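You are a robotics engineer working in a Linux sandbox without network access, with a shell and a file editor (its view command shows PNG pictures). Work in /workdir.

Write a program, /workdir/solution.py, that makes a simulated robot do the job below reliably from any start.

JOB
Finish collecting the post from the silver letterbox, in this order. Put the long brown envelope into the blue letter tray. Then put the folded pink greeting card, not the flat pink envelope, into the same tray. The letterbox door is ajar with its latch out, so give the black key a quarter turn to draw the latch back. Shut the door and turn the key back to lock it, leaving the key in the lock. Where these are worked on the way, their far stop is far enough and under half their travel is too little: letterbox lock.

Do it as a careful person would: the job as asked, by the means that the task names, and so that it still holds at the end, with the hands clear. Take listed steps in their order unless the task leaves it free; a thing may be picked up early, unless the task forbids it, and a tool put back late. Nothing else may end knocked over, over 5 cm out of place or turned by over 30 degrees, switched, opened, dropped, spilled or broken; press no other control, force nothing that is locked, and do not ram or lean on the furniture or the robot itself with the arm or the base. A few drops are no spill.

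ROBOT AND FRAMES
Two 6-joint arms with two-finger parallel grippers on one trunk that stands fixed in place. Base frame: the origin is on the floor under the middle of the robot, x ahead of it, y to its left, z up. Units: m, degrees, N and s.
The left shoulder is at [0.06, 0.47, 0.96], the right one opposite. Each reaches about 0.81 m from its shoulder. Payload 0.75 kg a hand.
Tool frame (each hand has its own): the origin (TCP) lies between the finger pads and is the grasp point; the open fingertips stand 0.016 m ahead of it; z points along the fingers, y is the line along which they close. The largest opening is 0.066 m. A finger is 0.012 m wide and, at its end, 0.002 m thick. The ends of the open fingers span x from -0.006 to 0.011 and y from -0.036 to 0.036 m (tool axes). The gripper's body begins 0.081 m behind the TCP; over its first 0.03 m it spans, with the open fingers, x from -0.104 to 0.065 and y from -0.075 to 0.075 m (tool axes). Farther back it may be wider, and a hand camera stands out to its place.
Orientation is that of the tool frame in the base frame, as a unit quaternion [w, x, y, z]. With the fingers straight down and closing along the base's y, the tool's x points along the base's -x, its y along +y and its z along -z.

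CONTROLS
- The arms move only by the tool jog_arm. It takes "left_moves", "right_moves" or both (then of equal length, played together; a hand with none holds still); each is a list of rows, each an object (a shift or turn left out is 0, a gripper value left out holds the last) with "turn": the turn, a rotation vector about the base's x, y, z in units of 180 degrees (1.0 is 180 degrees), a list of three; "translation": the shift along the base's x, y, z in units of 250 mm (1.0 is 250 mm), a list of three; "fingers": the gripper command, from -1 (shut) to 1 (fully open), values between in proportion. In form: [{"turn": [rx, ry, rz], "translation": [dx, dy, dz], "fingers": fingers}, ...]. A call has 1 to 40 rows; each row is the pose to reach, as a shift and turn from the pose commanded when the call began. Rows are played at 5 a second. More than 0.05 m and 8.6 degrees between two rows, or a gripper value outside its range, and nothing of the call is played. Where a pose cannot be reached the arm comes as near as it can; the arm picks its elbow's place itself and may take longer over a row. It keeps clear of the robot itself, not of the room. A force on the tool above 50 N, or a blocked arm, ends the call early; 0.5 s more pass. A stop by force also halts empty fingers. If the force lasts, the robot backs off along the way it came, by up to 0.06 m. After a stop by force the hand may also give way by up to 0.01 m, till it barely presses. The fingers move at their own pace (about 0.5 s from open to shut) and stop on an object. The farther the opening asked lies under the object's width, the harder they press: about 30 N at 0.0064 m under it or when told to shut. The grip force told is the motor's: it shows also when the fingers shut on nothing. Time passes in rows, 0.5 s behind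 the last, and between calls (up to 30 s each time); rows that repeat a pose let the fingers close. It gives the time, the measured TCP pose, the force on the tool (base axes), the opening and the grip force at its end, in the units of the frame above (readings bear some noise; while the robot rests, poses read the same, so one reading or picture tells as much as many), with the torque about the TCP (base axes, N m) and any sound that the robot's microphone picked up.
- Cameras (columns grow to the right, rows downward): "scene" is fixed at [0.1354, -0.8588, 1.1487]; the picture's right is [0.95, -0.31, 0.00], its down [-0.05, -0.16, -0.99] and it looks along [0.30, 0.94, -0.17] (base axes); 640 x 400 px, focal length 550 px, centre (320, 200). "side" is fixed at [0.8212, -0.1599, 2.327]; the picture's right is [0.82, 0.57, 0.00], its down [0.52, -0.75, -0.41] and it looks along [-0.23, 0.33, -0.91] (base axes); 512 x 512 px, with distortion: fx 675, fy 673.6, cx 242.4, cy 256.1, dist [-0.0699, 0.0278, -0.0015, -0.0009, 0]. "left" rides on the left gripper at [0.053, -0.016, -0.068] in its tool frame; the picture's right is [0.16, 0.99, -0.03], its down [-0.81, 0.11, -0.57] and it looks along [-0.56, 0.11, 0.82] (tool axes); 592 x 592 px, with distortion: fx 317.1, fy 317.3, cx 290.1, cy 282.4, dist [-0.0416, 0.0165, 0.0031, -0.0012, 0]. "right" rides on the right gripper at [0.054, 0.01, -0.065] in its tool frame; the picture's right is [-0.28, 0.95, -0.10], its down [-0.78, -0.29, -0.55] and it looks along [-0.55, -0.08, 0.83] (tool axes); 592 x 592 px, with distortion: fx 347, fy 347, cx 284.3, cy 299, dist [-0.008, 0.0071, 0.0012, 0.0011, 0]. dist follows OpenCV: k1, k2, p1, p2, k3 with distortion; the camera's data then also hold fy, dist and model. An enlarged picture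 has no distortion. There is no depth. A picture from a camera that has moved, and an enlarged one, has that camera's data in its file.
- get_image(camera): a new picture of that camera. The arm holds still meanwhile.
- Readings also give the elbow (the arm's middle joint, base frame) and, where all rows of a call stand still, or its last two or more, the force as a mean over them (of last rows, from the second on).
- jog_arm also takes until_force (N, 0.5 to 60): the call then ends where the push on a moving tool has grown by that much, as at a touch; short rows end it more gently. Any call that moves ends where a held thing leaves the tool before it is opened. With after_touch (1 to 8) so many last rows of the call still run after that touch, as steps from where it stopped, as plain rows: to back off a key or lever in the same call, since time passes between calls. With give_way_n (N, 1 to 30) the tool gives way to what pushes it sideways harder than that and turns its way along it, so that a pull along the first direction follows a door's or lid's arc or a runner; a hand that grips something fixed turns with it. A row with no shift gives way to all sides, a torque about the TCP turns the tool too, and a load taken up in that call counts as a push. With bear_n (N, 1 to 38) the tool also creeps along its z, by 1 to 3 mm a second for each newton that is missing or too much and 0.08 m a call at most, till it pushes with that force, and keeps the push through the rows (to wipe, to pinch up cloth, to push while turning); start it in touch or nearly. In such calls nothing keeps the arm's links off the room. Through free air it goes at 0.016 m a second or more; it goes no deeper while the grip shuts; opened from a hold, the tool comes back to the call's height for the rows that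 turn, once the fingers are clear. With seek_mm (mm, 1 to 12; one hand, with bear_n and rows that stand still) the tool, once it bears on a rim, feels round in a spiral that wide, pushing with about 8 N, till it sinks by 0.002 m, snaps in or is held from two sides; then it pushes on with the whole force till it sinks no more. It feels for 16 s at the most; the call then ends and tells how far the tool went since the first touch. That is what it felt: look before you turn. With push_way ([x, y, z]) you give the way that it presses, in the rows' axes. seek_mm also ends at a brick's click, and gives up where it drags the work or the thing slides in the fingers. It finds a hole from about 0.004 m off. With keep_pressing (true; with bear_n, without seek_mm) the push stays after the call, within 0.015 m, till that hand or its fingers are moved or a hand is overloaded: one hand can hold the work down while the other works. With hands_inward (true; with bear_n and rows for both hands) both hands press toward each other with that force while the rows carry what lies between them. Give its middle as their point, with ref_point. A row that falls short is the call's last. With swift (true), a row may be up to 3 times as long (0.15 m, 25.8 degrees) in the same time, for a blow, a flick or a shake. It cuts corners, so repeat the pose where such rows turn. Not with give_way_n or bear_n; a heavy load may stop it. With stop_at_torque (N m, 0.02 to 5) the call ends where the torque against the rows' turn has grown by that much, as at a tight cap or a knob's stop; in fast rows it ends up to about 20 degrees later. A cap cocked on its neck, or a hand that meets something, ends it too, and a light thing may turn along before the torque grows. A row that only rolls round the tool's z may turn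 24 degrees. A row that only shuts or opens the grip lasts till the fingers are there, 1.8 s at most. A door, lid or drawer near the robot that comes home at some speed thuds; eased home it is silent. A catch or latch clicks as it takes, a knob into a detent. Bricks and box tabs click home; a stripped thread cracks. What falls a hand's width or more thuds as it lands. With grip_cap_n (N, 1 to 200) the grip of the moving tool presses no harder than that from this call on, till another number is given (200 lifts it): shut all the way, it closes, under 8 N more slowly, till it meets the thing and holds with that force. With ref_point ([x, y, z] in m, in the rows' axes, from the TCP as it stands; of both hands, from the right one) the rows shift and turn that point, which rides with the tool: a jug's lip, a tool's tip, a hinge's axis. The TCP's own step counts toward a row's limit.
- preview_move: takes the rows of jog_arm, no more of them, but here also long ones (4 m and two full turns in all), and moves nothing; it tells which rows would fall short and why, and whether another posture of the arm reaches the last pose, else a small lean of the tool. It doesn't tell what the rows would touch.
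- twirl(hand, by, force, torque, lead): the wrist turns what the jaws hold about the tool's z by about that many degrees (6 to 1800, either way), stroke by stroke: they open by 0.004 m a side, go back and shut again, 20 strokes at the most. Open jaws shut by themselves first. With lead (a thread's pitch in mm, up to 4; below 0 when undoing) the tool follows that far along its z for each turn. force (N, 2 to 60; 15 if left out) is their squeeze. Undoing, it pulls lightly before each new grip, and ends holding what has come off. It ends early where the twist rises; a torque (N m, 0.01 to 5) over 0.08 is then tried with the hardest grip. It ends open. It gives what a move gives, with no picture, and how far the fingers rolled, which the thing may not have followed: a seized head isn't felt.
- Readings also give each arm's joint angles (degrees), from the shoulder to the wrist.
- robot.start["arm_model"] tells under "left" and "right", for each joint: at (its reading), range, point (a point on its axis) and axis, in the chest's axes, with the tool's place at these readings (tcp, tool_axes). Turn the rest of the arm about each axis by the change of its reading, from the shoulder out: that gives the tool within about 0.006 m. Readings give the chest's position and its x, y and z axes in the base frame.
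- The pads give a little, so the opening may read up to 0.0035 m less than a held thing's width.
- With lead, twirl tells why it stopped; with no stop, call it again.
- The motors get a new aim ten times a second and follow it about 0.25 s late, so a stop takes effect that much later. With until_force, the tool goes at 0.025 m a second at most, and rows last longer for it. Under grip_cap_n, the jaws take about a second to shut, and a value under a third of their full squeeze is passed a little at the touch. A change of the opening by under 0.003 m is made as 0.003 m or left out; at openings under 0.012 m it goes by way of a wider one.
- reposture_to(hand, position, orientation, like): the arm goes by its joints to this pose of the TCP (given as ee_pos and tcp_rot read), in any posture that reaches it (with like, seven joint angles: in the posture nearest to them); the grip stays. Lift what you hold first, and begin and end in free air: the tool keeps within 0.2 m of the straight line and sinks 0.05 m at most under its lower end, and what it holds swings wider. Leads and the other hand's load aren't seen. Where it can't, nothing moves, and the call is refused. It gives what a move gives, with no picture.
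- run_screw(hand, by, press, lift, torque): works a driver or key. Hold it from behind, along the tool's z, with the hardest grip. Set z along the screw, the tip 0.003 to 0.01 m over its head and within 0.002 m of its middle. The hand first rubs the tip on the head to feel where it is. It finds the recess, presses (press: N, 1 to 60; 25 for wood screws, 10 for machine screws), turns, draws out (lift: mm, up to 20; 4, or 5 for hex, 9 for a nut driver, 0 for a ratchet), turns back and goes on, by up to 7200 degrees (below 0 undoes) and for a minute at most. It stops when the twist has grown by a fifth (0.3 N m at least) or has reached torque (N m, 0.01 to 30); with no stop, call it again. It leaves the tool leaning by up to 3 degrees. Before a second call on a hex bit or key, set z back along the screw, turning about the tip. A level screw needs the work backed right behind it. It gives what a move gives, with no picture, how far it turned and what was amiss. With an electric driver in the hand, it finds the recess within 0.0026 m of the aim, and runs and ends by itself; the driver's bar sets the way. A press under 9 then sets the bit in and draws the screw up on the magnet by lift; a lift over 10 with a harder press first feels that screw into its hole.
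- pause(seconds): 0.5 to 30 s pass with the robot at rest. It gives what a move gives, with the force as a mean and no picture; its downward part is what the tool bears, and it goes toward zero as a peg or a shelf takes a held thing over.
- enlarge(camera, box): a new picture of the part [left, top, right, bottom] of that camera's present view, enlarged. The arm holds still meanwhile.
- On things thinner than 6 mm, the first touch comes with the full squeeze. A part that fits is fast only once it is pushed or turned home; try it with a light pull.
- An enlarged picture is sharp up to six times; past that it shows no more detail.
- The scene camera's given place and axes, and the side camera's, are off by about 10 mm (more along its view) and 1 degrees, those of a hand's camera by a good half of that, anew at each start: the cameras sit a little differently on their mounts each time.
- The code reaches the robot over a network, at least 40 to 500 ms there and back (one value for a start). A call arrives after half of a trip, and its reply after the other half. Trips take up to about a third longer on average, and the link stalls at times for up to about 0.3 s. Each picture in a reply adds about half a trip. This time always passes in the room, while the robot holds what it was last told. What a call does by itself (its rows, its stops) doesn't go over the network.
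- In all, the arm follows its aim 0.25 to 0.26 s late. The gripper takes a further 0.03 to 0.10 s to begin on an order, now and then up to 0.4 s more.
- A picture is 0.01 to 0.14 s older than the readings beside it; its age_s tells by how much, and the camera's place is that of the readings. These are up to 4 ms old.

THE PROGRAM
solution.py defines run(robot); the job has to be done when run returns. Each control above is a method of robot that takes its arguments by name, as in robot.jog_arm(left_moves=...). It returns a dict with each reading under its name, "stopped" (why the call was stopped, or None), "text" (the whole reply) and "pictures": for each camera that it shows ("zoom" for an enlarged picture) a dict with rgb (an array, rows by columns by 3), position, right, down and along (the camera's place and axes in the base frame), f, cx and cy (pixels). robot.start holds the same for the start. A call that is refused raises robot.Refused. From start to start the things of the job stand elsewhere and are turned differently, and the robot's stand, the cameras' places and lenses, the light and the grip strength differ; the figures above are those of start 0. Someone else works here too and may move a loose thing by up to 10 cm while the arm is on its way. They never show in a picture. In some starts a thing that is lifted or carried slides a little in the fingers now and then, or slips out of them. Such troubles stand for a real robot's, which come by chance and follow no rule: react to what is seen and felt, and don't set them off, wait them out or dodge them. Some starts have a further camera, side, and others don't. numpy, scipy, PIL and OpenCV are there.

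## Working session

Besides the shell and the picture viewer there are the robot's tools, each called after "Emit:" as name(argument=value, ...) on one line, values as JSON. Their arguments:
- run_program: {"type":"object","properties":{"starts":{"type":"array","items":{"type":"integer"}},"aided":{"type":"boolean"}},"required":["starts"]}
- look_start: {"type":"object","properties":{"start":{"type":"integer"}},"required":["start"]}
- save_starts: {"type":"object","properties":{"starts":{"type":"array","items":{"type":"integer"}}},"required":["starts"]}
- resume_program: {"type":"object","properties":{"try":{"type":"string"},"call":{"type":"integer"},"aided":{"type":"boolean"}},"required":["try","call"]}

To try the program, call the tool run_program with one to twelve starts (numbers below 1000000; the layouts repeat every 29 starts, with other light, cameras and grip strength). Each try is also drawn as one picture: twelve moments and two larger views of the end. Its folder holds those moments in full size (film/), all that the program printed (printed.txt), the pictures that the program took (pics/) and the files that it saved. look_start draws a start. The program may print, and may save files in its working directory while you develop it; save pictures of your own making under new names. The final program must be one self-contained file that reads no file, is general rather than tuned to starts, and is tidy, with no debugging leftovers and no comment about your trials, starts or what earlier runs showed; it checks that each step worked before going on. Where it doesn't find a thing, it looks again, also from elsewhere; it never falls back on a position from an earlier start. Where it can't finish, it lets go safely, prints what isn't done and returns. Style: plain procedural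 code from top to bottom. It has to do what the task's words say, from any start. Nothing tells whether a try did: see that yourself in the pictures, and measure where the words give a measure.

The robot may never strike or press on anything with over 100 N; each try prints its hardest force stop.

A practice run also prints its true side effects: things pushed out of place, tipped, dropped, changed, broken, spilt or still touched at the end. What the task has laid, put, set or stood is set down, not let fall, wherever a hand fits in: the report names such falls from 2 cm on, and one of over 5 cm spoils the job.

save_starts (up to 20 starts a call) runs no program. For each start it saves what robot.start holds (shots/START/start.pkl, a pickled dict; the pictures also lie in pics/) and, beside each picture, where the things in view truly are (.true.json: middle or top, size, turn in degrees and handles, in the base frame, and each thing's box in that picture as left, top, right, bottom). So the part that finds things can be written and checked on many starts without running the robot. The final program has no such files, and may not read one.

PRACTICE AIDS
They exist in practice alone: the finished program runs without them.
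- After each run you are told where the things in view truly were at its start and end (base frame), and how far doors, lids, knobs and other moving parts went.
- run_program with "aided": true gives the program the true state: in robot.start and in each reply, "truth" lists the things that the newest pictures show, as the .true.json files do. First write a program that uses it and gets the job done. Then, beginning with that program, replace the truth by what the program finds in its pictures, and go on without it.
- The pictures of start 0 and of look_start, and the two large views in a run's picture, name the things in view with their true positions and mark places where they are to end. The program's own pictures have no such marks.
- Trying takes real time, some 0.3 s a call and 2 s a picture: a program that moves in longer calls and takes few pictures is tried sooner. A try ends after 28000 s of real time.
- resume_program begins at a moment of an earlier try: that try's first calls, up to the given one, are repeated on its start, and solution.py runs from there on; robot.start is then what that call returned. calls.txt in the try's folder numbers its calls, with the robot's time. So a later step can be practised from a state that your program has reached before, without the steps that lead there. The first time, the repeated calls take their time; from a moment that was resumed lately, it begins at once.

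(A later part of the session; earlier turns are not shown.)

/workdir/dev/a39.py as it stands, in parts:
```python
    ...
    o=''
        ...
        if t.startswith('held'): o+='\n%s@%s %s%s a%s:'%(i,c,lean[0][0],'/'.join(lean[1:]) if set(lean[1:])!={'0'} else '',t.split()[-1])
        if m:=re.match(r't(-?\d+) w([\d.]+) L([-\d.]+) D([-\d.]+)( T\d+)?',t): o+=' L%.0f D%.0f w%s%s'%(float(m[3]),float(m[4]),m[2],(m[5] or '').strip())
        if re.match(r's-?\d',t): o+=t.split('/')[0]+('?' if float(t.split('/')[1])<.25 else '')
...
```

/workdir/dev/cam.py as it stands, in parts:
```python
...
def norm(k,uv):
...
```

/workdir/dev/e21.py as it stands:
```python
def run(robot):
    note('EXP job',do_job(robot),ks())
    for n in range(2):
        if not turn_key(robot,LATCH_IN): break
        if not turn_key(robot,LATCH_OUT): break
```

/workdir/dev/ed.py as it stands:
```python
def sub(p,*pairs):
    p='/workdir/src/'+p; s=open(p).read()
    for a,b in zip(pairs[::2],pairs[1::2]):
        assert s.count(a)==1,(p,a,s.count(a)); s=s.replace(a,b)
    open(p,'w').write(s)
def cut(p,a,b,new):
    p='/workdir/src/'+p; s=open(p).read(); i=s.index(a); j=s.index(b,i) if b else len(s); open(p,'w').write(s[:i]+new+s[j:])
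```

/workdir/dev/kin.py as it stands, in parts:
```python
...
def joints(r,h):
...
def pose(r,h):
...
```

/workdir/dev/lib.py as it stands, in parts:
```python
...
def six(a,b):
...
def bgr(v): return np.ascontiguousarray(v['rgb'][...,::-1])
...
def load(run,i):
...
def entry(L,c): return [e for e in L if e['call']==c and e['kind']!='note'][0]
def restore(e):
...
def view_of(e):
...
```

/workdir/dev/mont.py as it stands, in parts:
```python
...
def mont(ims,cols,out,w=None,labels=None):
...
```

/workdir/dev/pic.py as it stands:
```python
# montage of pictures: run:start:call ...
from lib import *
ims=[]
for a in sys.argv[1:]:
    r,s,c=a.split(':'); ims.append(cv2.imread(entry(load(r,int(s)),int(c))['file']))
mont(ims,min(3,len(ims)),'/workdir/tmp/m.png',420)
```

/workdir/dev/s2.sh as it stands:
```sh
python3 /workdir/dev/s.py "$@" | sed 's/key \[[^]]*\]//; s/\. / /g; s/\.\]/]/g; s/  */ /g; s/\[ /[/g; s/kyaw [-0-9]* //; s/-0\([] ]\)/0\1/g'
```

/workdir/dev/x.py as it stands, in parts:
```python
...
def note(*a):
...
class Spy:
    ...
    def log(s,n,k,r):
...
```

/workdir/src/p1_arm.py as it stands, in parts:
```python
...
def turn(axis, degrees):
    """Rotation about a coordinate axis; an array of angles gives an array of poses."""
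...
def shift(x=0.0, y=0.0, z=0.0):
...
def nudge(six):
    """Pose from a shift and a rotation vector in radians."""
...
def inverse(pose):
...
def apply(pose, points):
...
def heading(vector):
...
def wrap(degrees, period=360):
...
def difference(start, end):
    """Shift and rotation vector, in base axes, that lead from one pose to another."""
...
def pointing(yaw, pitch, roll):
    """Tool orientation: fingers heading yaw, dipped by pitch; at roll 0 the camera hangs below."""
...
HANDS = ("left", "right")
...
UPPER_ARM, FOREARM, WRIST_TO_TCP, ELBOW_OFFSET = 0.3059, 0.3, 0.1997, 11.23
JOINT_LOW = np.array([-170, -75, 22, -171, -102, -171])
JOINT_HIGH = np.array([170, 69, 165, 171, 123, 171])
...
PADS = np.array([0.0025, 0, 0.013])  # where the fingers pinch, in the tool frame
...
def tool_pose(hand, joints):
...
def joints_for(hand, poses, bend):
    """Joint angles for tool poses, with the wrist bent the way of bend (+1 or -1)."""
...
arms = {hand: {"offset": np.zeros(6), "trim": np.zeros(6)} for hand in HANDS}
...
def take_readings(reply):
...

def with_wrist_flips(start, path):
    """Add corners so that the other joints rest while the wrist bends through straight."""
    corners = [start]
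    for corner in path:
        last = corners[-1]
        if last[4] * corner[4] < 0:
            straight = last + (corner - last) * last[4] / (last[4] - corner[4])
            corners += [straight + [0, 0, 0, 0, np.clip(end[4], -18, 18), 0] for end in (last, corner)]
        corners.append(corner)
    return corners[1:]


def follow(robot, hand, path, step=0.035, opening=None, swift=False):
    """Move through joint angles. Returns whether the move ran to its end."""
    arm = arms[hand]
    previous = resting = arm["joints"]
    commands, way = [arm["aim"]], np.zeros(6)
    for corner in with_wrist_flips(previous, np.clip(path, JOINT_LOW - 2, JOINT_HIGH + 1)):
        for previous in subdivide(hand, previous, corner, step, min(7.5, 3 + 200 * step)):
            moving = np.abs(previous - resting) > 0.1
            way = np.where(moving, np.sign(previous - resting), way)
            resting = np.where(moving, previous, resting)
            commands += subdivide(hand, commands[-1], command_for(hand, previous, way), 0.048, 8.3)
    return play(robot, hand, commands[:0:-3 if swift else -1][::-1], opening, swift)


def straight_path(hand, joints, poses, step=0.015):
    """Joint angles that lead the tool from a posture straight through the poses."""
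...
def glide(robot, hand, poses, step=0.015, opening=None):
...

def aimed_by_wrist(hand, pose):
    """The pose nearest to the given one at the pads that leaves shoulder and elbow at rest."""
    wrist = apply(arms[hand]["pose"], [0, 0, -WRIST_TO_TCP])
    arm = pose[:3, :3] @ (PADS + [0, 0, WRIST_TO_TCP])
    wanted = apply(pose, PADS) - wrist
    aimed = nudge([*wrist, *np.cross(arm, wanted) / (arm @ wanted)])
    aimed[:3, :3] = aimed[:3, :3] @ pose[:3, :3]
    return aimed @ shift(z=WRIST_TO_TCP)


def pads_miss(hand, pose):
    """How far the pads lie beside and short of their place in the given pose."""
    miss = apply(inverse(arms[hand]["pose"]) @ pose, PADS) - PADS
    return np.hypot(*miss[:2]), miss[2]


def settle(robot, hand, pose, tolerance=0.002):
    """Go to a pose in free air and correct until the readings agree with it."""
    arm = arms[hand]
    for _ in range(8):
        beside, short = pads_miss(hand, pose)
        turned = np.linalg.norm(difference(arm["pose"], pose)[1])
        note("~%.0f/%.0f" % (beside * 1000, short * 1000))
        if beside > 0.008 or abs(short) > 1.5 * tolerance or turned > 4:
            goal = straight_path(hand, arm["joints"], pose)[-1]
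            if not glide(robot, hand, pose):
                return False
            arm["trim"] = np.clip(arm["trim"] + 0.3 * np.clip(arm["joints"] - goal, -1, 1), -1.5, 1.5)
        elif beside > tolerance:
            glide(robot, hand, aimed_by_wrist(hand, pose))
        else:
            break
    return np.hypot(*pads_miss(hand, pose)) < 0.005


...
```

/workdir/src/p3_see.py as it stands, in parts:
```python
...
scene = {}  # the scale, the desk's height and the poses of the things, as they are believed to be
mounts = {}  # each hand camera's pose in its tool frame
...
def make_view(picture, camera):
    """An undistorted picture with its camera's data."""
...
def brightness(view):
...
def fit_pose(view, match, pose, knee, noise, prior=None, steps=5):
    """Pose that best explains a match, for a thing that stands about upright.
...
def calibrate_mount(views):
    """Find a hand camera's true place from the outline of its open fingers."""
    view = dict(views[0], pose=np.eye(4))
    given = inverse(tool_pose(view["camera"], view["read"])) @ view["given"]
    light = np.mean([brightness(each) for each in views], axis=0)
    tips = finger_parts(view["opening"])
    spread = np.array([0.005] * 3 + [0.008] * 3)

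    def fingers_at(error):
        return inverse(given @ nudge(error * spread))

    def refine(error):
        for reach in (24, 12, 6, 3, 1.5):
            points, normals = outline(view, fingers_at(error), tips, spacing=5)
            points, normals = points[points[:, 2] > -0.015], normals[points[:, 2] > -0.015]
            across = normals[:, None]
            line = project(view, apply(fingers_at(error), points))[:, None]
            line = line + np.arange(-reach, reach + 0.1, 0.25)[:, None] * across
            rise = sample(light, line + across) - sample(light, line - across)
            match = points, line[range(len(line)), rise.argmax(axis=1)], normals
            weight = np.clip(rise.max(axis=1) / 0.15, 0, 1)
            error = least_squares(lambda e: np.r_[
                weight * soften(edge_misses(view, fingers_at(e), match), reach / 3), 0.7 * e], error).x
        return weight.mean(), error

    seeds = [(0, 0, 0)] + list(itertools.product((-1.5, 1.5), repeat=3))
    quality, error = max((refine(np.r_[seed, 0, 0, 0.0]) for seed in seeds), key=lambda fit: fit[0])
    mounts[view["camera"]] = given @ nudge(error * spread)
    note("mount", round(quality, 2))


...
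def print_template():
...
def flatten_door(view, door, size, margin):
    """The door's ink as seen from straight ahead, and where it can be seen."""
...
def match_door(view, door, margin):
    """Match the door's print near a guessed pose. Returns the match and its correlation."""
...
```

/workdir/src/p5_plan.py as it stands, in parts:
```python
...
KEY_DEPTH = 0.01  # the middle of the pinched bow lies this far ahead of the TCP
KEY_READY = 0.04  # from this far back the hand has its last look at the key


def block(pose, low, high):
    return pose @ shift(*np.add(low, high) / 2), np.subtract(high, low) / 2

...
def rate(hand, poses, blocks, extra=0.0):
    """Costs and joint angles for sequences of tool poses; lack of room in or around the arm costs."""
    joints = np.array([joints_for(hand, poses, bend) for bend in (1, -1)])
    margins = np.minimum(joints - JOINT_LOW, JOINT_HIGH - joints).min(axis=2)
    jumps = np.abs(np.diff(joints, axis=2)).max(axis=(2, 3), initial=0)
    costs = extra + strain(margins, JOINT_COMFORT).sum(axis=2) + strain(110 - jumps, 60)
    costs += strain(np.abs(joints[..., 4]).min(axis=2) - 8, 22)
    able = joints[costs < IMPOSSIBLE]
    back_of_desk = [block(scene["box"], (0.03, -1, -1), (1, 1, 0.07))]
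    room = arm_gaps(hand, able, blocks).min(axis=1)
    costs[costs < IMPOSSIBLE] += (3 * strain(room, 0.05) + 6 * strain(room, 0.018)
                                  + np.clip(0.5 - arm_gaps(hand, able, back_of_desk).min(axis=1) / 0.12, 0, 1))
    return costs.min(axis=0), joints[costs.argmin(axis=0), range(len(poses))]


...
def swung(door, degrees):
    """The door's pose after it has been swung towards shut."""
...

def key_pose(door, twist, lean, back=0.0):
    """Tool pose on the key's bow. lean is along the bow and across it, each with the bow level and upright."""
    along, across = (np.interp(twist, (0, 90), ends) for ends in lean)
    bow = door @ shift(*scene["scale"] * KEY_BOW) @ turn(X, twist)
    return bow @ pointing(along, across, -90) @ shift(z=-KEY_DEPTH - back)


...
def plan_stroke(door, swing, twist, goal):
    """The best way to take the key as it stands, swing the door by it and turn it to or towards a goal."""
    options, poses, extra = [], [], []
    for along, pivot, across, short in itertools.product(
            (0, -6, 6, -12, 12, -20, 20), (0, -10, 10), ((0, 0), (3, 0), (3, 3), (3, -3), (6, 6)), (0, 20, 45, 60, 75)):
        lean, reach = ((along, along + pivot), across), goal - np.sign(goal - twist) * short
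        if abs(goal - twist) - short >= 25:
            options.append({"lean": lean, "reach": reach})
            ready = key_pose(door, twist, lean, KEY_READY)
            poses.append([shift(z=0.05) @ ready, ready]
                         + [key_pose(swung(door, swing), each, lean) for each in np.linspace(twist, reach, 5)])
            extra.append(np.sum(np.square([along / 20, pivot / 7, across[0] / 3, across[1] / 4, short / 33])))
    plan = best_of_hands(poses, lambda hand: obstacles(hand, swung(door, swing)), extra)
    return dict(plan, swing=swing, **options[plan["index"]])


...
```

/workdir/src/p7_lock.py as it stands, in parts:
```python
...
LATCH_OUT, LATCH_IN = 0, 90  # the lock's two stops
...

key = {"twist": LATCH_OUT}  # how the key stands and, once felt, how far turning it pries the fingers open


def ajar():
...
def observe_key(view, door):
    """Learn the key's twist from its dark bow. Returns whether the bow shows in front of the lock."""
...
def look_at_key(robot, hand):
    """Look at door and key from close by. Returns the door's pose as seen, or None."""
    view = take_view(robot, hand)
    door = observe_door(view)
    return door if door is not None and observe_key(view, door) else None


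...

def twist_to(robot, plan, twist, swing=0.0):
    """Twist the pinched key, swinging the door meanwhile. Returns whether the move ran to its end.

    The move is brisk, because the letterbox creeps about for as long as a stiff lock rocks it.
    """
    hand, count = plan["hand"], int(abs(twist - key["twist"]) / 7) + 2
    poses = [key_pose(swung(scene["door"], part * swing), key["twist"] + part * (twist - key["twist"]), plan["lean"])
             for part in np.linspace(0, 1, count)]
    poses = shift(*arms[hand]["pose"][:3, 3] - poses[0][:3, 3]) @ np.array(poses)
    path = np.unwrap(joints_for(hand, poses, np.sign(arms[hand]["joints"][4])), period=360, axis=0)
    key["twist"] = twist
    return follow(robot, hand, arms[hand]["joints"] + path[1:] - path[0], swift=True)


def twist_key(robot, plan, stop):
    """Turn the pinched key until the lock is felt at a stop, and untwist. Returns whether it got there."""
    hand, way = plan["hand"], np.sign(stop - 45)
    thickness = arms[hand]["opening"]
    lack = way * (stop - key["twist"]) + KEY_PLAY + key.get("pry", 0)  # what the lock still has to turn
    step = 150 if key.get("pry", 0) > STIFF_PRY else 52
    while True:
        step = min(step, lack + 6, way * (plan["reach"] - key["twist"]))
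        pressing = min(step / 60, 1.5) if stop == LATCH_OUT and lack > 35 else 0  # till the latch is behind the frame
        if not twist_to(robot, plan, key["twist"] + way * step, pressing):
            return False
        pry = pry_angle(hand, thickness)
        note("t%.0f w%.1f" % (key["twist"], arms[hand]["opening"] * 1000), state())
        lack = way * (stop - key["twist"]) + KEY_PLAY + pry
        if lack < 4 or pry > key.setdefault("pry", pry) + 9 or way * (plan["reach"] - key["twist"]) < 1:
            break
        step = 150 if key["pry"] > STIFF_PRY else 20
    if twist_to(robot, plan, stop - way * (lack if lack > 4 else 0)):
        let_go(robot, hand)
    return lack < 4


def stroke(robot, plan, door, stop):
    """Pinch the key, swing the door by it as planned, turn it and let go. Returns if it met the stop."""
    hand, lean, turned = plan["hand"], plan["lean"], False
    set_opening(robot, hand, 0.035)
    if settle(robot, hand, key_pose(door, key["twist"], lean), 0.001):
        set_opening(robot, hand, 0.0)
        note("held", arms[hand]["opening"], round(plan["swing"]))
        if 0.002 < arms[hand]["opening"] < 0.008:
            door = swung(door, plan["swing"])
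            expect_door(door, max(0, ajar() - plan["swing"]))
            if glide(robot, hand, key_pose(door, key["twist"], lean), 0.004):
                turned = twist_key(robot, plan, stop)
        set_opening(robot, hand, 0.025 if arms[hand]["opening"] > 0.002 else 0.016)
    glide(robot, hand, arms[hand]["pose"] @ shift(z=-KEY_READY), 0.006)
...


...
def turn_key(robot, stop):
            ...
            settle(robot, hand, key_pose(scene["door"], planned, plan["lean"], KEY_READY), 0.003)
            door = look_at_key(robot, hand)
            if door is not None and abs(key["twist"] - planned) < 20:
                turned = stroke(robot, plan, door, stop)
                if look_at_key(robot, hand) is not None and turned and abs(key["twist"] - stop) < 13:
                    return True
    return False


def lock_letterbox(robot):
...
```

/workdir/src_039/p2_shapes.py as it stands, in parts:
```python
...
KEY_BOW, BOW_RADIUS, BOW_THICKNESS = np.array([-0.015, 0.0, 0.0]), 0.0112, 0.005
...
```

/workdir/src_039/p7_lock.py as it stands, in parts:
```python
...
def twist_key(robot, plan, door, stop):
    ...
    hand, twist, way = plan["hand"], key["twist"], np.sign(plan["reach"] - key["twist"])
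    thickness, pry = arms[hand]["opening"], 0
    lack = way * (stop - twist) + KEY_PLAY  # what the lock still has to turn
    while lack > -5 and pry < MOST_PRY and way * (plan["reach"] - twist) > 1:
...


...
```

```bash
cd /workdir && sed -i "s/o+=' L%.0f D%.0f w%s%s'%(float(m\[3\])/o+=' t%s L%.0f D%.0f w%s%s'%(m[1],float(m[3])/" dev/a39.py; python3 dev/a39.py 046 | cut -c1-250; python3 dev/a40.py 046 17 294 295 296 297 | cut -c1-700
```

```text
17@63 l a10: t49 L6 D14 w9.9T1 t139 L90 D12 w10.9
17@83 l a12: t-49 L-0 D0 w11.6 EXP job None -3,0 t2
17@107 l a0: t139 L90 D0 w11.9
17@122 l a2: SLIP
17@137 l a2: SLIP
17@157 l a3: SLIP
17@173 l a3: t-49 L-0 D-0 w11.2
17@192 l a0: t139 L90 D-0 w11.9
17@207 l a2: t-49 L-0 D-0 w11.6

294@56 l a10: t52 L8 D15 w9.9T1 t141 L90 D15 w10.9
294@86 l-20/-20/0/0 a2: t-10 L47 D3 w13.8T3
294@104 r6/6/3/0 a4: SLIP
294@121 r12/12/3/3 a1: t-51 L25 D-0 w14.6 SLIP
294@142 l-20/-20/3/0 a1: t-10 L25 D0 w7.5
294@158 l-20/-20/6/6 a2: t-10 L25 D-0 w7.5
294@178 r12/12/6/6 a2: t-51 L20 D-0 w14.6 EXP job the letterbox isn't seen to be shut and locked with its key in -2,0 t16

295@76 l a10: t55 L19 D14 w7.0T2 t128 L90 D15 w7.2
295@158 r0/-10/3/0 a16: t-38 L1 D0 w8.3 EXP job None -3,0 t2
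295@185 r a0: t128 L90 D0 w7.8
295@201 r a1: t-38 L-0 D0 w7.5
295@221 r a0: t128 L90 D0 w7.9
295@236 r a2: t-38 L-0 D0 w7.5

296@65 r a0: t52 L27 D9 w4.9T1 t72 L45 D10 w4.8T1 t92 L63 D10 w4.9 t112 L80 D10 w4.9
296@83 r-6/-6/0/0 a12: t29 L57 D0 w5.3 t9 L39 D0 w5.2 t-11 L22 D0 w5.3 t-29 L8 D-0 w5.7 EXP job None -2,0 t9
296@110 r-12/-12/0/0 a0: t61 L32 D0 w5.7 t81 L50 D1 w5.6 t101 L67 D0 w5.9 t121 L83 D0 w6.2
296@128 r-12/-12/0/0 a2: t32 L60 D0 w5.5 t12 L42 D0 w5.5 t-8 L25 D-0 w5.5 t-28 L7 D0 w5.5
296@151 r-12/-12/0/0 a0: t58 L30 D0 w5.6 t78 L48 D0 w5.5 t98 L67 D0 w5.5 t118 L85 D0 w5.5
296@169 r-12/-12/0/0 a2: t35 L64 D-0 w5.5 t15 L46 D0 w5.5 t-5 L28 D0 w5.5 t-25 L12 D-0 w5.7

297@59 l-6/-6/0/0 a10: t52 L38 D16 w3.9 t72 L58 D16 w3.9 t92 L77 D16 w3.9 t112 L90 D15 w4.2
297@77 l-20/-20/3/-3 a17: t38 L49 D-0 w3.9 t18 L29 D-0 w3.9 t-2 L10 D0 w3.9 t-7 L7 D0 w3.9
297@101 r12/12/3/0 a2: t-23 L-0 D-0 w4.4 EXP job None -2,-1 t2
297@126 l-20/-20/6/6 a0: t42 L39 D-0 w4.2
297@141 l-20/-20/0/0 a0: t57 L46 D-0 w3.9
297@157 l-20/-20/0/0 a0: t72 L59 D0 w3.9
297@176 r-12/-12/6/6 a0: t109 L90 D-0 w4.7
297@192 r6/-4/6/6 a1: t41 L48 D-0 w4.4 t21 L28 D-0 w4.4 t1 L11 D-0 w4.4 t-19 L-0 D0 w4.9
297@216 r0/0/6/6 a0: t55 L45 D-0 w4.2T1 t72 L61 D-0 w4.2T1
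297@235 r-6/-6/0/0 a0: t113 L90 D-0 w4.4
297@255 r-12/-12/3/0 a2: t48 L60 D0 w3.9
297@272 r0/0/6/6 a1: t8 L20 D-0 w4.2 t-7 L8 D-0 w4.2T2
297@293 r6/6/6/6 a1: t-23 L-0 D0 w4.7T3
17  |66 w11 [0 0] y-4 D12 |124 w0 [7 20] y-6 D0 |139 w0 [13 15] y-8 D1 |159 w0 [14 8] y-9 D1
294  |87 w4 [8 -4] y+4 D6 |106 w0 [8 10] y+0 D0 |124 w0 [4 8] y-2 D0
295  |160 w8 [-4 9] y+9 D0 |238 w8 [2 1] y+4 D0
296  |85 w5 [-1 5] y+5 D0 |130 w6 [-1 3] y+4 D0
297 
```

```bash
cd /workdir; for r in "83 86" "122 125" "137 140" "157 160" "173 176" "207 210"; do sh dev/s2.sh 046 17 $r; done; grep -a "STOP" runs/046_start17/notes.txt | cut -c1-60; python3 dev/r.py 046 295 k | cut -c500-1500
```

```text
83 w4.8 L 90.0 D 10.5 pad [0 0 0] bow [0 0 0] yaw 1 up [0 0] hyaw -1 87
84 w4.8 L 90.0 D -0.0 pad [32 -1 0] bow [32 -2 0] yaw 2 up [0 0] hyaw 0 87
85 w11.6 L -0.0 D 0.2 pad [36 -2 0] bow [37 -3 0] yaw 4 up [0 0] hyaw -1 20
86 w4.8 L 0.0 D -0.0 pad [37 -2 1] bow [38 -5 0] yaw 5 up [0 0] hyaw -1 3
122 w4.8 L 90.0 D 0.0 pad [0 0 0] bow [0 0 0] yaw 6 up [0 0] hyaw -2 84
123 w4.8 L 90.0 D -0.0 pad [4 0 0] bow [4 0 0] yaw 7 up [0 0] hyaw -1 84
124 w0.0 L 52.7 D 0.0 pad [8 -3 5] bow [5 25 0] yaw 1 up [0 0] hyaw 7 54
137 w4.8 L 52.4 D 0.1 pad [0 0 0] bow [0 0 0] yaw 1 up [0 0] hyaw -1 50
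138 w4.8 L 52.4 D -0.0 pad [5 0 0] bow [5 0 0] yaw 2 up [0 0] hyaw 0 49
139 w0.0 L 52.4 D 0.6 pad [9 0 4] bow [7 22 0] yaw -6 up [0 0] hyaw 10 56
157 w4.8 L 52.3 D 0.6 pad [0 0 0] bow [0 0 0] yaw -6 up [0 0] hyaw -2 50
158 w4.8 L 52.3 D -0.0 pad [6 -1 0] bow [6 0 0] yaw -5 up [0 0] hyaw -1 50
159 w0.0 L 52.3 D 0.8 pad [10 0 3] bow [8 16 0] yaw -13 up [0 0] hyaw 10 56
173 w4.8 L 52.3 D 0.8 pad [0 0 0] bow [0 0 0] yaw -13 up [0 0] hyaw -1 52
174 w4.8 L 52.3 D -0.0 pad [8 -2 0] bow [9 -2 0] yaw -12 up [0 0] hyaw 0 51
175 w11.2 L -0.0 D -0.0 pad [12 -5 3] bow [12 -4 0] yaw -10 up [0 0] hyaw 0 21
176 w4.8 L 0.0 D 0.0 pad [13 -6 1] bow [13 -5 0] yaw -10 up [0 0] hyaw -1 4
207 w4.8 L 90.0 D 0.0 pad [0 0 0] bow [0 0 0] yaw -9 up [0 0] hyaw -2 90
208 w4.8 L 90.0 D -0.0 pad [4 -2 0] bow [4 -1 0] yaw -8 up [0 0] hyaw -1 90
209 w11.6 L -0.0 D -0.0 pad [8 -6 4] bow [9 -4 0] yaw -6 up [0 0] hyaw -1 21
210 w4.8 L 0.0 D -0.0 pad [8 -6 3] bow [10 -5 0] yaw -6 up [0 0] hyaw -1 3
124 STOP stopped in row 7 (left hand): the held thing left t
139 STOP stopped in row 5 (left hand): the held thing left t
159 STOP stopped in row 5 (left hand): the held thing left t
0 D14.0|103 door 0.95 0 1 -1 1 0 -1 chi0 KEY 90 16 L90.0 D14.0 stroke right 0 -10 3 0 -42 4.0 ajar 13.3|105 door 0.97 2 -1 -3 1 0 -1 chi1 BOX 14.5 4.3 L90.0 D14.0 stroke right 0 -10 3 0 -42 4.0 ajar 14.5|113 door 0.95 0 1 0 0 0 2 chi0 KEY 90 16 L90.0 D14.0|125 door 0.95 0 0 0 0 0 0 chi0 KEY 93 16 L90.0 D14.0 stroke right 0 -10 0 0 -22 3.4 ajar 14.4|127 door 0.97 3 -1 -1 0 0 -1 chi0 BOX 14.0 6.1 L90.0 D14.0 stroke right 0 -10 3 0 -42 4.0 ajar 14.0|134 door 0.95 -3 1 0 0 0 1 chi0 KEY 90 16 L90.0 D14.0|138 ASTRAY  60.  70.  47. -89.  69. 117.  60.  71.  44. -91.  68. 115. 'oint 2 at its end 1 is at the shoulder; short by 0.003 m and 0.0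 degrees'|142 door 0.95 0 0 0 0 0 0 chi0 KEY 90 16 L90.0 D14.0 stroke right 0 -10 3 0 -42 4.0 ajar 13.7|144 door 0.97 3 -2 -2 0 0 -1 chi0 BOX 14.5 4.6 L90.0 D14.0 stroke right 0 -10 3 0 -42 4.0 ajar 14.5|149 door 0.95 -2 2 0 0 0 1 chi0 KEY 93 17 L90.0 D14.0|158 held 0.0043 16|159 heard: thud|160 t-38 w8.3 L1.0 D0.2|169 door 0.92 4 8 -2 1 -1 7 chi1 KEY 0 13 L
```

```bash
cd /workdir && python3 - <<'E'
import sys; sys.path.insert(0,'dev')
from lib import *
L=load('046',295)
for c in list(range(106,124))+list(range(150,159)):
    e=entry(L,c)
    if e['kind']!='jog_arm': continue
    n=entry(L,c+1); a=n['arms']['right']
    print(c,a['read'][:3],a['aim'][:3],a['trim'][:3],[x['text'] for x in L if x['kind']=='note' and x['call']==c])
print(a['offset'])
E
```

```text
106 [64.1 53.1 54.9] [64.1 52.5 54.4] [-0.1 -1.5  0. ] []
107 [63.9 64.1 53.3] [64.  63.3 53.3] [-0.1 -1.5  0. ] ['~33/6']
108 [64.  70.1 51.7] [64.1 69.9 50.1] [-0.1 -1.2  0.3] ['~17/-2']
109 [64.  70.  50.5] [64.1 66.8 49.9] [-0.1 -0.9  0.2] ['~11/-2']
110 [64.  69.7 50.5] [64.1 66.5 50.8] [-0.1 -0.6  0.1] ['~9/-2']
111 [64.  69.5 50.5] [64.2 66.3 50.9] [-0.2 -0.4 -0.1] ['~6/-1']
112 [64.  69.6 50.4] [64.1 68.1 50.2] [-0.2 -0.4 -0.1] ['~1/-1']
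114 [64.  69.5 50.3] [64.1 68.2 50.2] [-0.2 -0.4 -0.1] ['~2/38']
115 [60.1 70.3 48.2] [60.1 70.3 46.3] [-0.1 -0.7  0.2] ['~7/2']
116 [60.1 70.4 46.5] [60.2 69.3 46. ] [-0.2 -1.   0.1] ['~14/1']
117 [60.1 70.4 46.7] [60.2 69.6 47. ] [-0.2 -1.3  0. ] ['~14/1']
118 [60.1 70.4 47.6] [60.2 69.9 47.1] [-0.2 -1.5  0.2] ['~8/1']
119 [60.1 70.4 47.6] [60.2 70.  46. ] [-0.2 -1.5  0.4] ['~8/1']
120 [60.1 70.4 47.2] [60.2 70.  45.9] [-0.2 -1.5  0.5] ['~11/1']
121 [60.1 70.5 47. ] [60.2 70.  45.8] [-0.1 -1.5  0.5] ['~11/1']
122 [60.1 70.5 46.7] [60.2 68.7 46.2] [-0.1 -1.5  0.4] []
123 [64.  67.8 53.7] [64.2 64.9 53.4] [-0.1 -1.5  0.4] []
150 [63.9 69.1 51. ] [64.  67.8 50.6] [-0.1 -0.7  0.3] ['~4/37']
151 [60.  70.  49.1] [60.1 70.6 46.2] [-0.1 -1.   0.6] ['~4/0']
152 [60.  70.1 48.5] [60.1 69.1 48.1] [-0.1 -1.   0.6] ['~1/0']
153 [60.  70.1 48.2] [60.1 69.3 47.6] [-0.1 -1.   0.6] ['~2/0']
154 [60.  70.1 47.8] [60.1 69.2 47.3] [-0.1 -1.   0.6] ['~3/0']
155 [60.  70.1 47.5] [60.1 69.2 46.9] [-0.1 -1.   0.6] ['~2/0']
156 [60.  70.  47.7] [60.1 69.2 46.6] [-0.1 -1.   0.6] ['~1/1']
157 [59.9 70.  47.6] [60.1 69.1 46.7] [-0.1 -1.   0.6] ['~1/1']
158 [60.  70.2 47.1] [60.1 69.1 46.7] [-0.1 -1.   0.6] ['held 0.0043 16']
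[-0.3 -0.4  0.3  1.9  1.8  0.3]
```

```bash
cd /workdir && python3 - <<'E'
import sys; sys.path.insert(0,'dev')
from ed import *
cut('p1_arm.py','def aimed_by_wrist(','def pads_miss(','')
sub('p1_arm.py','def with_wrist_flips(','''def aimed_by_wrist(hand, joints, pose):
    """The joint angles with the wrist turned so that the pads come nearest to their place in a pose."""
    wrist = apply(tool_pose(hand, joints), [0, 0, -WRIST_TO_TCP])
    arm = pose[:3, :3] @ (PADS + [0, 0, WRIST_TO_TCP])
    wanted = apply(pose, PADS) - wrist
    aimed = nudge([*wrist, *np.cross(arm, wanted) / (arm @ wanted)])
    aimed[:3, :3] = aimed[:3, :3] @ pose[:3, :3]
    return joints + wrap(joints_for(hand, aimed @ shift(z=WRIST_TO_TCP), np.sign(joints[4])) - joints)


def within_range(hand, joints):
    """The nearest joint angles that the arm has; the wrist makes up for shoulder and elbow."""
    offset = arms[hand]["offset"]
    nearest = np.clip(joints, JOINT_LOW - 2 + offset, JOINT_HIGH + 0.3 + offset)
    return nearest if np.allclose(nearest[:3], joints[:3]) else aimed_by_wrist(hand, nearest, tool_pose(hand, joints))


def with_wrist_flips(''','with_wrist_flips(previous, np.clip(path, JOINT_LOW - 2, JOINT_HIGH + 1)):','with_wrist_flips(previous, [within_range(hand, joints) for joints in path]):',
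'goal = straight_path(hand, arm["joints"], pose)[-1]','goal = within_range(hand, straight_path(hand, arm["joints"], pose)[-1])',
'glide(robot, hand, aimed_by_wrist(hand, pose))','follow(robot, hand, [aimed_by_wrist(hand, arm["joints"], pose)])','turned > 4:','turned > 5:')
sub('p5_plan.py','''    margins = np.minimum(joints - JOINT_LOW, JOINT_HIGH - joints).min(axis=2)
''','''    readings = joints - arms[hand]["offset"]
    margins = np.minimum(readings - JOINT_LOW, JOINT_HIGH - readings).min(axis=2)
''','''def key_pose(door, twist, lean, back=0.0):
    """Tool pose on the key's bow. lean is along the bow and across it, each with the bow level and upright."""
    along, across = (np.interp(twist, (0, 90), ends) for ends in lean)
    bow = door @ shift(*scene["scale"] * KEY_BOW) @ turn(X, twist)
    return bow @ pointing(along, across, -90) @ shift(z=-KEY_DEPTH - back)
''','''def key_pose(door, twist, lean, back=0.0, lag=0.0):
    """Tool pose on the key's bow, which lags behind the hand's twist while it pries the fingers open.

    lean is along the bow and across it, each with the bow level and upright.
    """
    along, across = (np.interp(twist - lag, (0, 90), ends) for ends in lean)
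    bow = door @ shift(*scene["scale"] * KEY_BOW) @ turn(X, twist - lag)
    return bow @ pointing(along, across, lag - 90) @ shift(key["aside"], 0, -KEY_DEPTH - back)
''','''KEY_READY = 0.04  # from this far back the hand has its last look at the key
''','''KEY_READY = 0.04  # from this far back the hand has its last look at the key

# The key's twist, how far beside its middle it is pinched and, once felt, how far it pries the fingers.
key = {"twist": 0, "aside": 0.0}
''','''            extra.append(np.sum(np.square([along / 20, pivot / 7, across[0] / 3, across[1] / 4, short / 33])))
''','''            extra.append(np.sum(np.square([stiff * along / 20, pivot / 7, across[0] / 3, across[1] / 4, stiff * short / 33])))
''','''    options, poses, extra = [], [], []
    for along''','''    options, poses, extra, stiff = [], [], [], 1 + key.get("pry", 0) / 40
    for along''')
cut('p7_lock.py','def twist_to(','def twist_key(','''def twist_to(robot, plan, twist, lags, swing=0.0):
    """Twist the pinched key, swinging the door meanwhile. Returns whether the move ran to its end.

    The move is brisk, because the letterbox creeps about for as long as a stiff lock rocks it.
    """
    hand, door, lean = plan["hand"], scene["door"], plan["lean"]
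    arm = arms[hand]
    start = key["twist"] + difference(key_pose(door, key["twist"], lean), arm["pose"])[1] @ door[:3, 0]
    span, key["twist"] = abs(twist - start), twist
    poses = np.array([key_pose(swung(door, part * swing), start + part * (twist - start), lean,
                               lag=np.interp(part * span, (0, min(span, 50)), lags))
                      for part in np.linspace(0, 1, int(span / 7) + 2)])
    poses[:, :3, 3] += arm["pose"][:3, 3] - poses[0, :3, 3]
    path = np.unwrap(joints_for(hand, poses, np.sign(arm["joints"][4])), period=360, axis=0)
    return follow(robot, hand, arm["joints"] + path[1:] - path[0], swift=True)


''')
sub('p7_lock.py','''
key = {"twist": LATCH_OUT}  # how the key stands and, once felt, how far turning it pries the fingers open
''','','''    thickness = arms[hand]["opening"]
''','''    thickness, pry = arms[hand]["opening"], 0
''','key["twist"] + way * step, pressing):','key["twist"] + way * step, (way * pry, way * key.get("pry", 0)), pressing):',
'stop - way * (lack if lack > 4 else 0)):','stop - way * (lack if lack > 4 else 0), (way * pry, 0)):',
'''    return door if door is not None and observe_key(view, door) else None''','''    if door is None or not observe_key(view, door):
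        return None
    return shift(*door[:3, 3]) @ turn(Z, heading(scene["door"][:, 0]))''',
'''                if look_at_key(robot, hand) is not None and turned and abs(key["twist"] - stop) < 13:
                    return True
''','''                door = look_at_key(robot, hand)
                if door is not None:
                    slide = apply(inverse(arms[hand]["pose"]) @ door, scene["scale"] * KEY_BOW)[0]
                    note("s%.0f/1" % (1000 * slide))
                    if turned and abs(key["twist"] - stop) < 13:
                        return True
                    key["aside"] = np.clip(key["aside"] + 0.001 * np.sign(slide) * (abs(slide) > 0.008), -0.002, 0.001)
''','round(plan["swing"]))','1000 * key["aside"])')
E
sh dev/b.sh dev/e21.py; python3 dev/pic.py 041:302:100 041:302:106 041:302:113; cat dev/v.py | head -30
```

```text
# overlays: python3 dev/v.py run:start:call:name[:held] ...
from lib import *
ims=[];lab=[]
for a in sys.argv[1:]:
    r,i,c,*n=a.split(':'); n=[{'e':'envelope','t':'tray','c':'card','f':'fallen card'}[k] for k in n]
    e=entry(load(r,i),int(c)); v=view_of(e); im=bgr(v)
    if n[1:]: v['blind']|=grow(colour_mask(v,n[1],True),5)
    for k in cv2.findContours(v['blind'].astype(np.uint8),cv2.RETR_LIST,1)[0]: cv2.polylines(im,[k],True,(0,140,255))
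    if n and n[0] in scene:
        n=n[0]; draw(im,v,scene[n],parts_of(n),(255,255,255))
        for f in filter(None,[track(v,n,scene[n])]):
            E=f['match'][1].round().astype(int).clip(0,np.array(im.shape[1::-1])-1); im[E[:,1],E[:,0]]=(255,255,0)
            draw(im,v,f['pose'],parts_of(n),(0,255,0) if f['agreement']>0.5 else (0,0,255))
            cv2.putText(im,'%.2f'%f['agreement'],tuple(E.mean(0).astype(int).tolist()),0,0.7,(255,255,255),2)
    ims.append(im); lab.append(a)
mont(ims,min(4,len(ims)),'tmp/m.png',490,lab)
```

View /workdir/tmp/m.png

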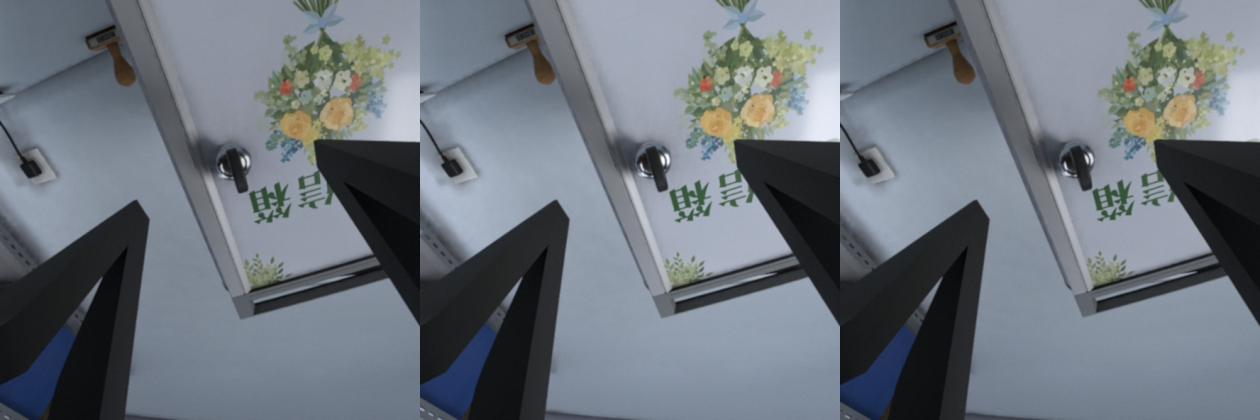

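```bash
cd /workdir && cat > dev/a41.py <<'E'
# collect door views -> tmp/doors.pkl
from lib import *
import os,re
out=[]
for d in sorted(glob.glob('/workdir/runs/0[2-9]*_start*')):
    run,i=re.findall(r'(\d+)_start(\d+)',d)[0]
    if int(run) not in (29,39,41,42,44,45,46) and int(run)<47 or not os.path.exists(d+'/log.pkl'): continue
    L=load(run,int(i)); Q={}
    for n in L:
        if n['kind']=='note' and n['text'].startswith('door '): Q.setdefault(n['call'],[]).append(float(n['text'].split()[1]))
    for k,(c,q) in enumerate(Q.items()):
        if q[0]<0.8 or k<5 and int(run) in (29,41):
            e=entry(L,c); out.append(('%s:%s:%d'%(run,i,c),q,{k:v for k,v in e.items()}))
pickle.dump(out,open('/workdir/tmp/doors.pkl','wb')); print(len(out),[(o[0],o[1]) for o in out if o[1][0]<0.8])
E
python3 dev/a41.py; cat > dev/a42.py <<'E'
from lib import *
for n,q,e in pickle.load(open('/workdir/tmp/doors.pkl','rb')):
    if n not in sys.argv[1:]: continue
    v=view_of(e); door=scene['door']; ims=[]
    for m in (40,22,4,4):
        ink,seen=flatten_door(v,door,print_template().shape,m); ims.append(cv2.cvtColor(np.uint8(255-ink*255)//(2-np.uint8(seen)),cv2.COLOR_GRAY2BGR))
        match,quality=match_door(v,door,m)
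        if match is None: break
        door=fit_pose(v,match,door,knee=50.0,noise=6.0 if m>20 else 1.5); print(n,m,round(quality,2),six(scene['door'],door))
    mont(ims,4,'tmp/m.png',300,['']*4)
E
python3 dev/a42.py 041:302:100
```

```text
129 [('041:291:127', [0.69, 0.7]), ('041:291:132', [0.72]), ('041:291:150', [0.72]), ('041:295:202', [0.69, 0.41, 0.57, 0.43]), ('041:296:71', [0.72]), ('041:296:114', [0.39, 0.39, 0.44, 0.5]), ('041:296:117', [0.33, 0.37, 0.0, 0.25]), ('041:296:119', [0.0, 0.28, 0.23, 0.33]), ('041:302:100', [0.0, 0.0, 0.35, 0.0]), ('041:302:106', [0.57, 0.0, 0.0, 0.0]), ('041:302:113', [0.57, 0.59, 0.0, 0.0]), ('041:302:119', [0.6, 0.6, 0.29, 0.51]), ('041:302:124', [0.45, 0.0, 0.0, 0.43]), ('041:302:131', [0.56, 0.0, 0.0, 0.0]), ('041:302:137', [0.56, 0.0, 0.0, 0.0]), ('041:302:144', [0.0, 0.0, 0.26, 0.32]), ('042:119:83', [0.39, 0.39, 0.87]), ('042:119:85', [0.18, 0.0, 0.18, 0.23]), ('042:119:87', [0.24, 0.37, 0.0, 0.25]), ('042:119:89', [0.25, 0.0, 0.19, 0.22]), ('042:119:91', [0.24, 0.38, 0.24, 0.21]), ('042:17:67', [0.77]), ('042:17:72', [0.76]), ('042:17:130', [0.27, 0.27, 0.44, 0.34]), ('042:17:143', [0.71]), ('042:17:192', [0.75]), ('042:295:227', [0.0, 0.0, 0.0, 0.0]), ('044:119:144', [0.79]), ('044:119:166', [0.73]), ('044:119:181', [0.75]), ('044:119:186', [0.69, 0.68, 0.77]), ('044:119:236', [0.76]), ('044:119:241', [0.78]), ('044:119:300', [0.72]), ('044:119:319', [0.78]), ('044:119:436', [0.71]), ('044:119:441', [0.79]), ('044:119:456', [0.68, 0.68, 0.32, 0.0]), ('044:119:461', [0.74]), ('044:119:475', [0.7]), ('044:119:480', [0.75]), ('044:119:494', [0.64, 0.5, 0.32, 0.0]), ('044:119:499', [0.65, 0.52, 0.32, 0.0]), ('044:119:504', [0.66, 0.52, 0.31, 0.0]), ('044:119:509', [0.64, 0.51, 0.29, 0.0]), ('044:17:114', [0.77]), ('044:17:135',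 [0.75]), ('044:17:141', [0.77]), ('044:17:245', [0.0, 0.0, 0.0, 0.0]), ('044:17:247', [0.0, 0.0, 0.0, 0.0]), ('044:295:138', [0.0, 0.0, 0.0, 0.0]), ('046:17:134', [0.76]), ('046:17:149', [0.69, 0.69, 0.69, 0.0]), ('046:17:154', [0.73]), ('046:294:196', [0.66, 0.66, 0.66, 0.0]), ('046:297:112', [0.78])]
```

View /workdir/tmp/m.png

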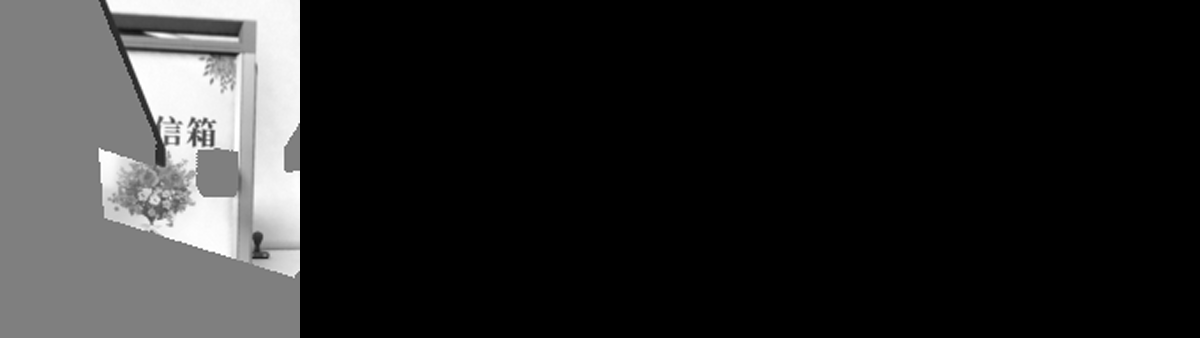

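```bash
cd /workdir && python3 dev/v.py 041:302:100 041:291:132 044:119:499 046:17:149 041:295:202 042:17:130 046:294:196 042:295:227 && python3 -c "
import cv2; a=cv2.imread('tmp/m.png'); cv2.imwrite('tmp/m.png',cv2.resize(a,None,fx=.72,fy=.72,interpolation=cv2.INTER_AREA))"; grep -ah mount runs/04[1-6]*/notes.txt | awk '{print $3}' | sort | uniq -c | tr '\n' ' '; grep -a mount runs/041_start302/notes.txt
```

```text
      1 0.8       6 0.87       5 0.88       1 0.91       4 0.92       1 0.93       3 0.95       3 0.96       1 0.98       5 0.99      24 1.0 5 mount 0.93
10 mount 0.8
```

View /workdir/tmp/m.png

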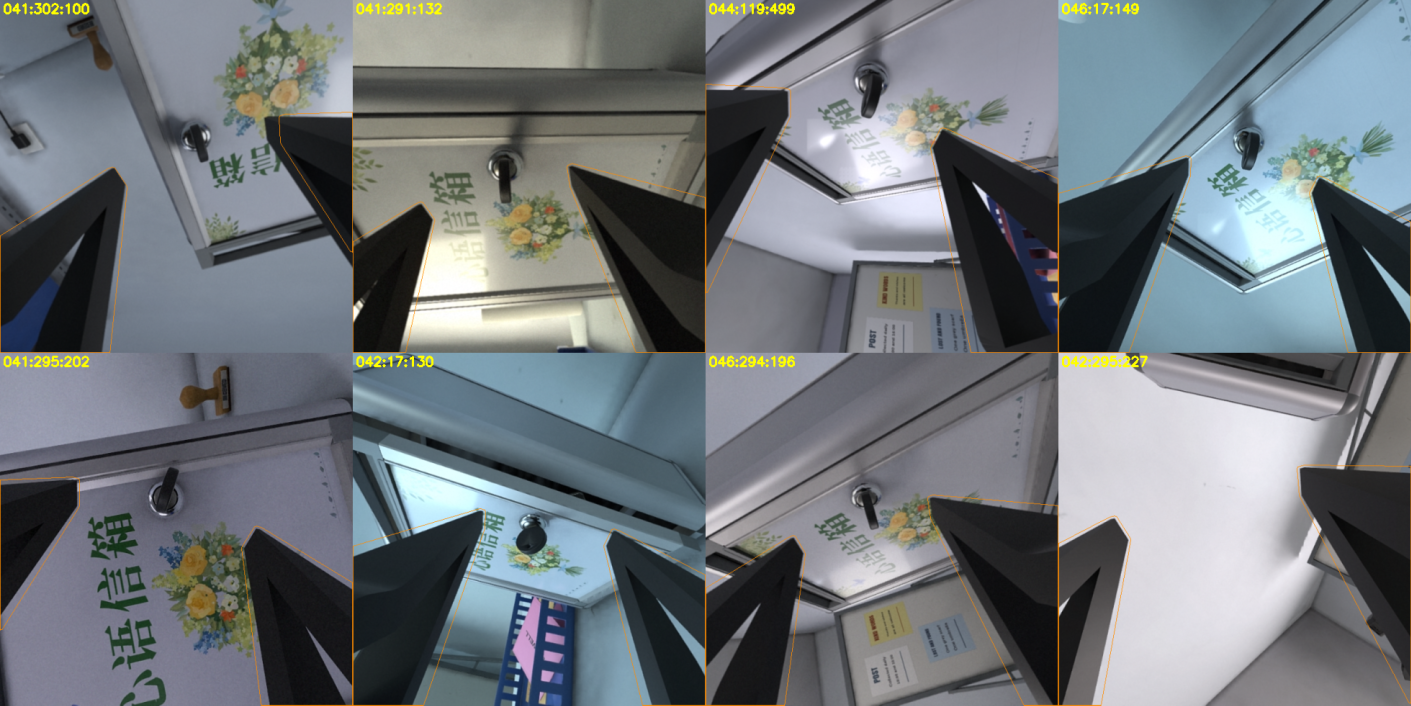

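```bash
cd /workdir && cat > dev/a43.py <<'E'
# mount calibration over logged starts
from lib import *
import os,re
from multiprocessing import Pool
def views(run,i):
    d=f'/workdir/runs/{run}_start{i}'; L=load(run,int(i)); V={}
    for h in HANDS:
        E=[e for e in L if e['kind']=='get_image' and e['args']['camera']==h][:2]
        restore(E[0]); take_readings(L[0]['reply'])
        V[h]=[make_view(dict(L[0]['pictures'][h],rgb=cv2.imread(f'{d}/pics/000_{h}.png')[...,::-1]),h)]+[view_of(e) for e in E]
    return V,[e for e in L if 'mounts' in e][-1]['mounts']
def one(a):
    V,old=views(*a); o=[]
    for h in HANDS:
        Q=[]; sys.modules['lib'].note=lambda *x:Q.append(x[1:])
        t=time.time(); calibrate_mount(V[h]); v=V[h][0]; given=inverse(tool_pose(h,v['read']))@v['given']
        o.append((a[1]+h[0],Q[0],six(given,mounts[h]),np.linalg.norm(six(old[h],mounts[h])[:3]),time.time()-t))
    return o
if __name__=='__main__':
    R={}
    for d in sorted(glob.glob('/workdir/runs/0*_start*')):
        run,i=re.findall(r'(\d+)_start(\d+)',d)[0]
        if int(run)>=19 and os.path.exists(d+'/log.pkl') and 'mount' in open(d+'/notes.txt').read(): R[i]=run,i
    O=sum(Pool(2).map(one,list(R.values())),[])
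    print(len(O),'t',np.mean([o[4] for o in O]),'sd',np.std([o[2] for o in O],axis=0),'max',np.abs([o[2] for o in O]).max(axis=0))
    print(' '.join('%s:%.2f'%(o[0],o[1][0]) for o in sorted(O,key=lambda o:o[1][0])[:12]))
    for o in O:
        if o[3]>0.7: print(o[:4])
E
OMP_NUM_THREADS=1 python3 dev/a43.py; python3 - <<'E'
import sys; sys.path.insert(0,'dev')
from a43 import *
V,old=views('041',302); ims=[bgr(v) for v in V['right']]
ims.append(cv2.cvtColor(np.uint8(np.clip((np.mean([brightness(v) for v in V['right']],axis=0)-3)*95,0,255)),cv2.COLOR_GRAY2BGR))
mont(ims,4,'tmp/m.png',330,['']*4)
E
```

```text
62 t 0.3964194367008825 sd [3.8 3.5 7.1 0.3 0.3 0.4] max [ 9.4 10.1 18.2  1.3  1.5  1.6]
144r:0.80 302r:0.80 292l:0.87 295r:0.87 295l:0.88 127r:0.91 291r:0.91 17r:0.92 75r:0.92 144l:0.92 1l:0.93 302l:0.93
```

View /workdir/tmp/m.png

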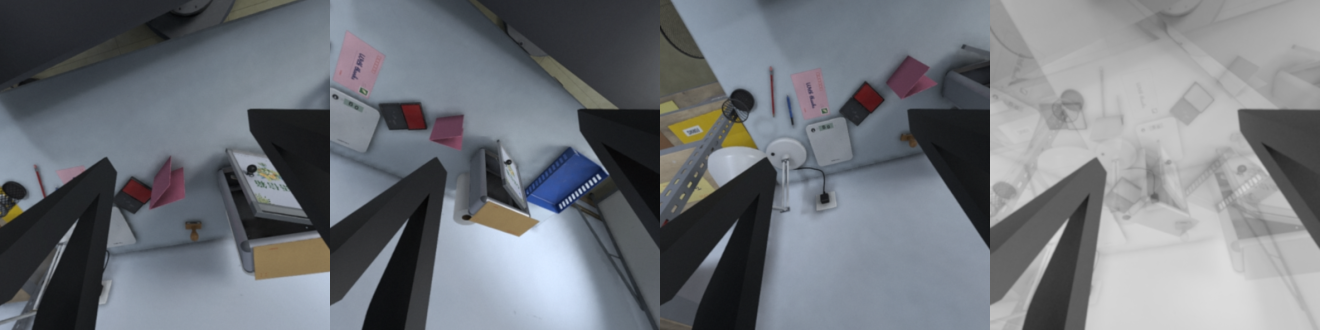

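```bash
cd /workdir && python3 - <<'E'
import sys; sys.path.insert(0,'dev')
from ed import *
sub('p3_see.py','spread = np.array([0.005] * 3 + [0.008] * 3)','spread = np.array([0.005, 0.005, 0.008, 0.008, 0.008, 0.008])',
'for reach in (24, 12, 6, 3, 1.5):','for reach in (40, 24, 12, 6, 3, 1.5):','rise.max(axis=1) / 0.15, 0, 1)','rise.max(axis=1) / 0.4, 0, 1)',
'seeds = [(0, 0, 0)] + list(itertools.product((-1.5, 1.5), repeat=3))','seeds = itertools.product((-1, 1), (-1, 1), (-2, 0, 2))')
E
OMP_NUM_THREADS=1 python3 dev/a43.py
```

```text
62 t 0.4316537726309992 sd [3.7 3.5 7.2 0.3 0.3 0.4] max [ 9.4 10.1 18.2  1.2  0.9  1. ]
144r:0.83 291r:0.85 292l:0.87 295r:0.87 295l:0.88 17r:0.89 206r:0.89 75r:0.91 119l:0.91 127r:0.91 144l:0.91 302l:0.91
('1r', (np.float32(0.98),), array([-8.1, 10.1,  2.1,  0. , -0.1, -0.2]), np.float64(0.9791412001421205))
('136r', (np.float32(0.97),), array([-3.1, -0.1,  8.1, -0.4, -0.3, -0.2]), np.float64(0.9891230771794319))
('144r', (np.float32(0.83),), array([-2.5,  1.8, 16. , -0.3, -0.1, -0.5]), np.float64(9.631371794138019))
('302r', (np.float32(0.98),), array([-1.3,  6.3,  7.2, -0.1,  0.2, -0.3]), np.float64(9.184176114293349))
```

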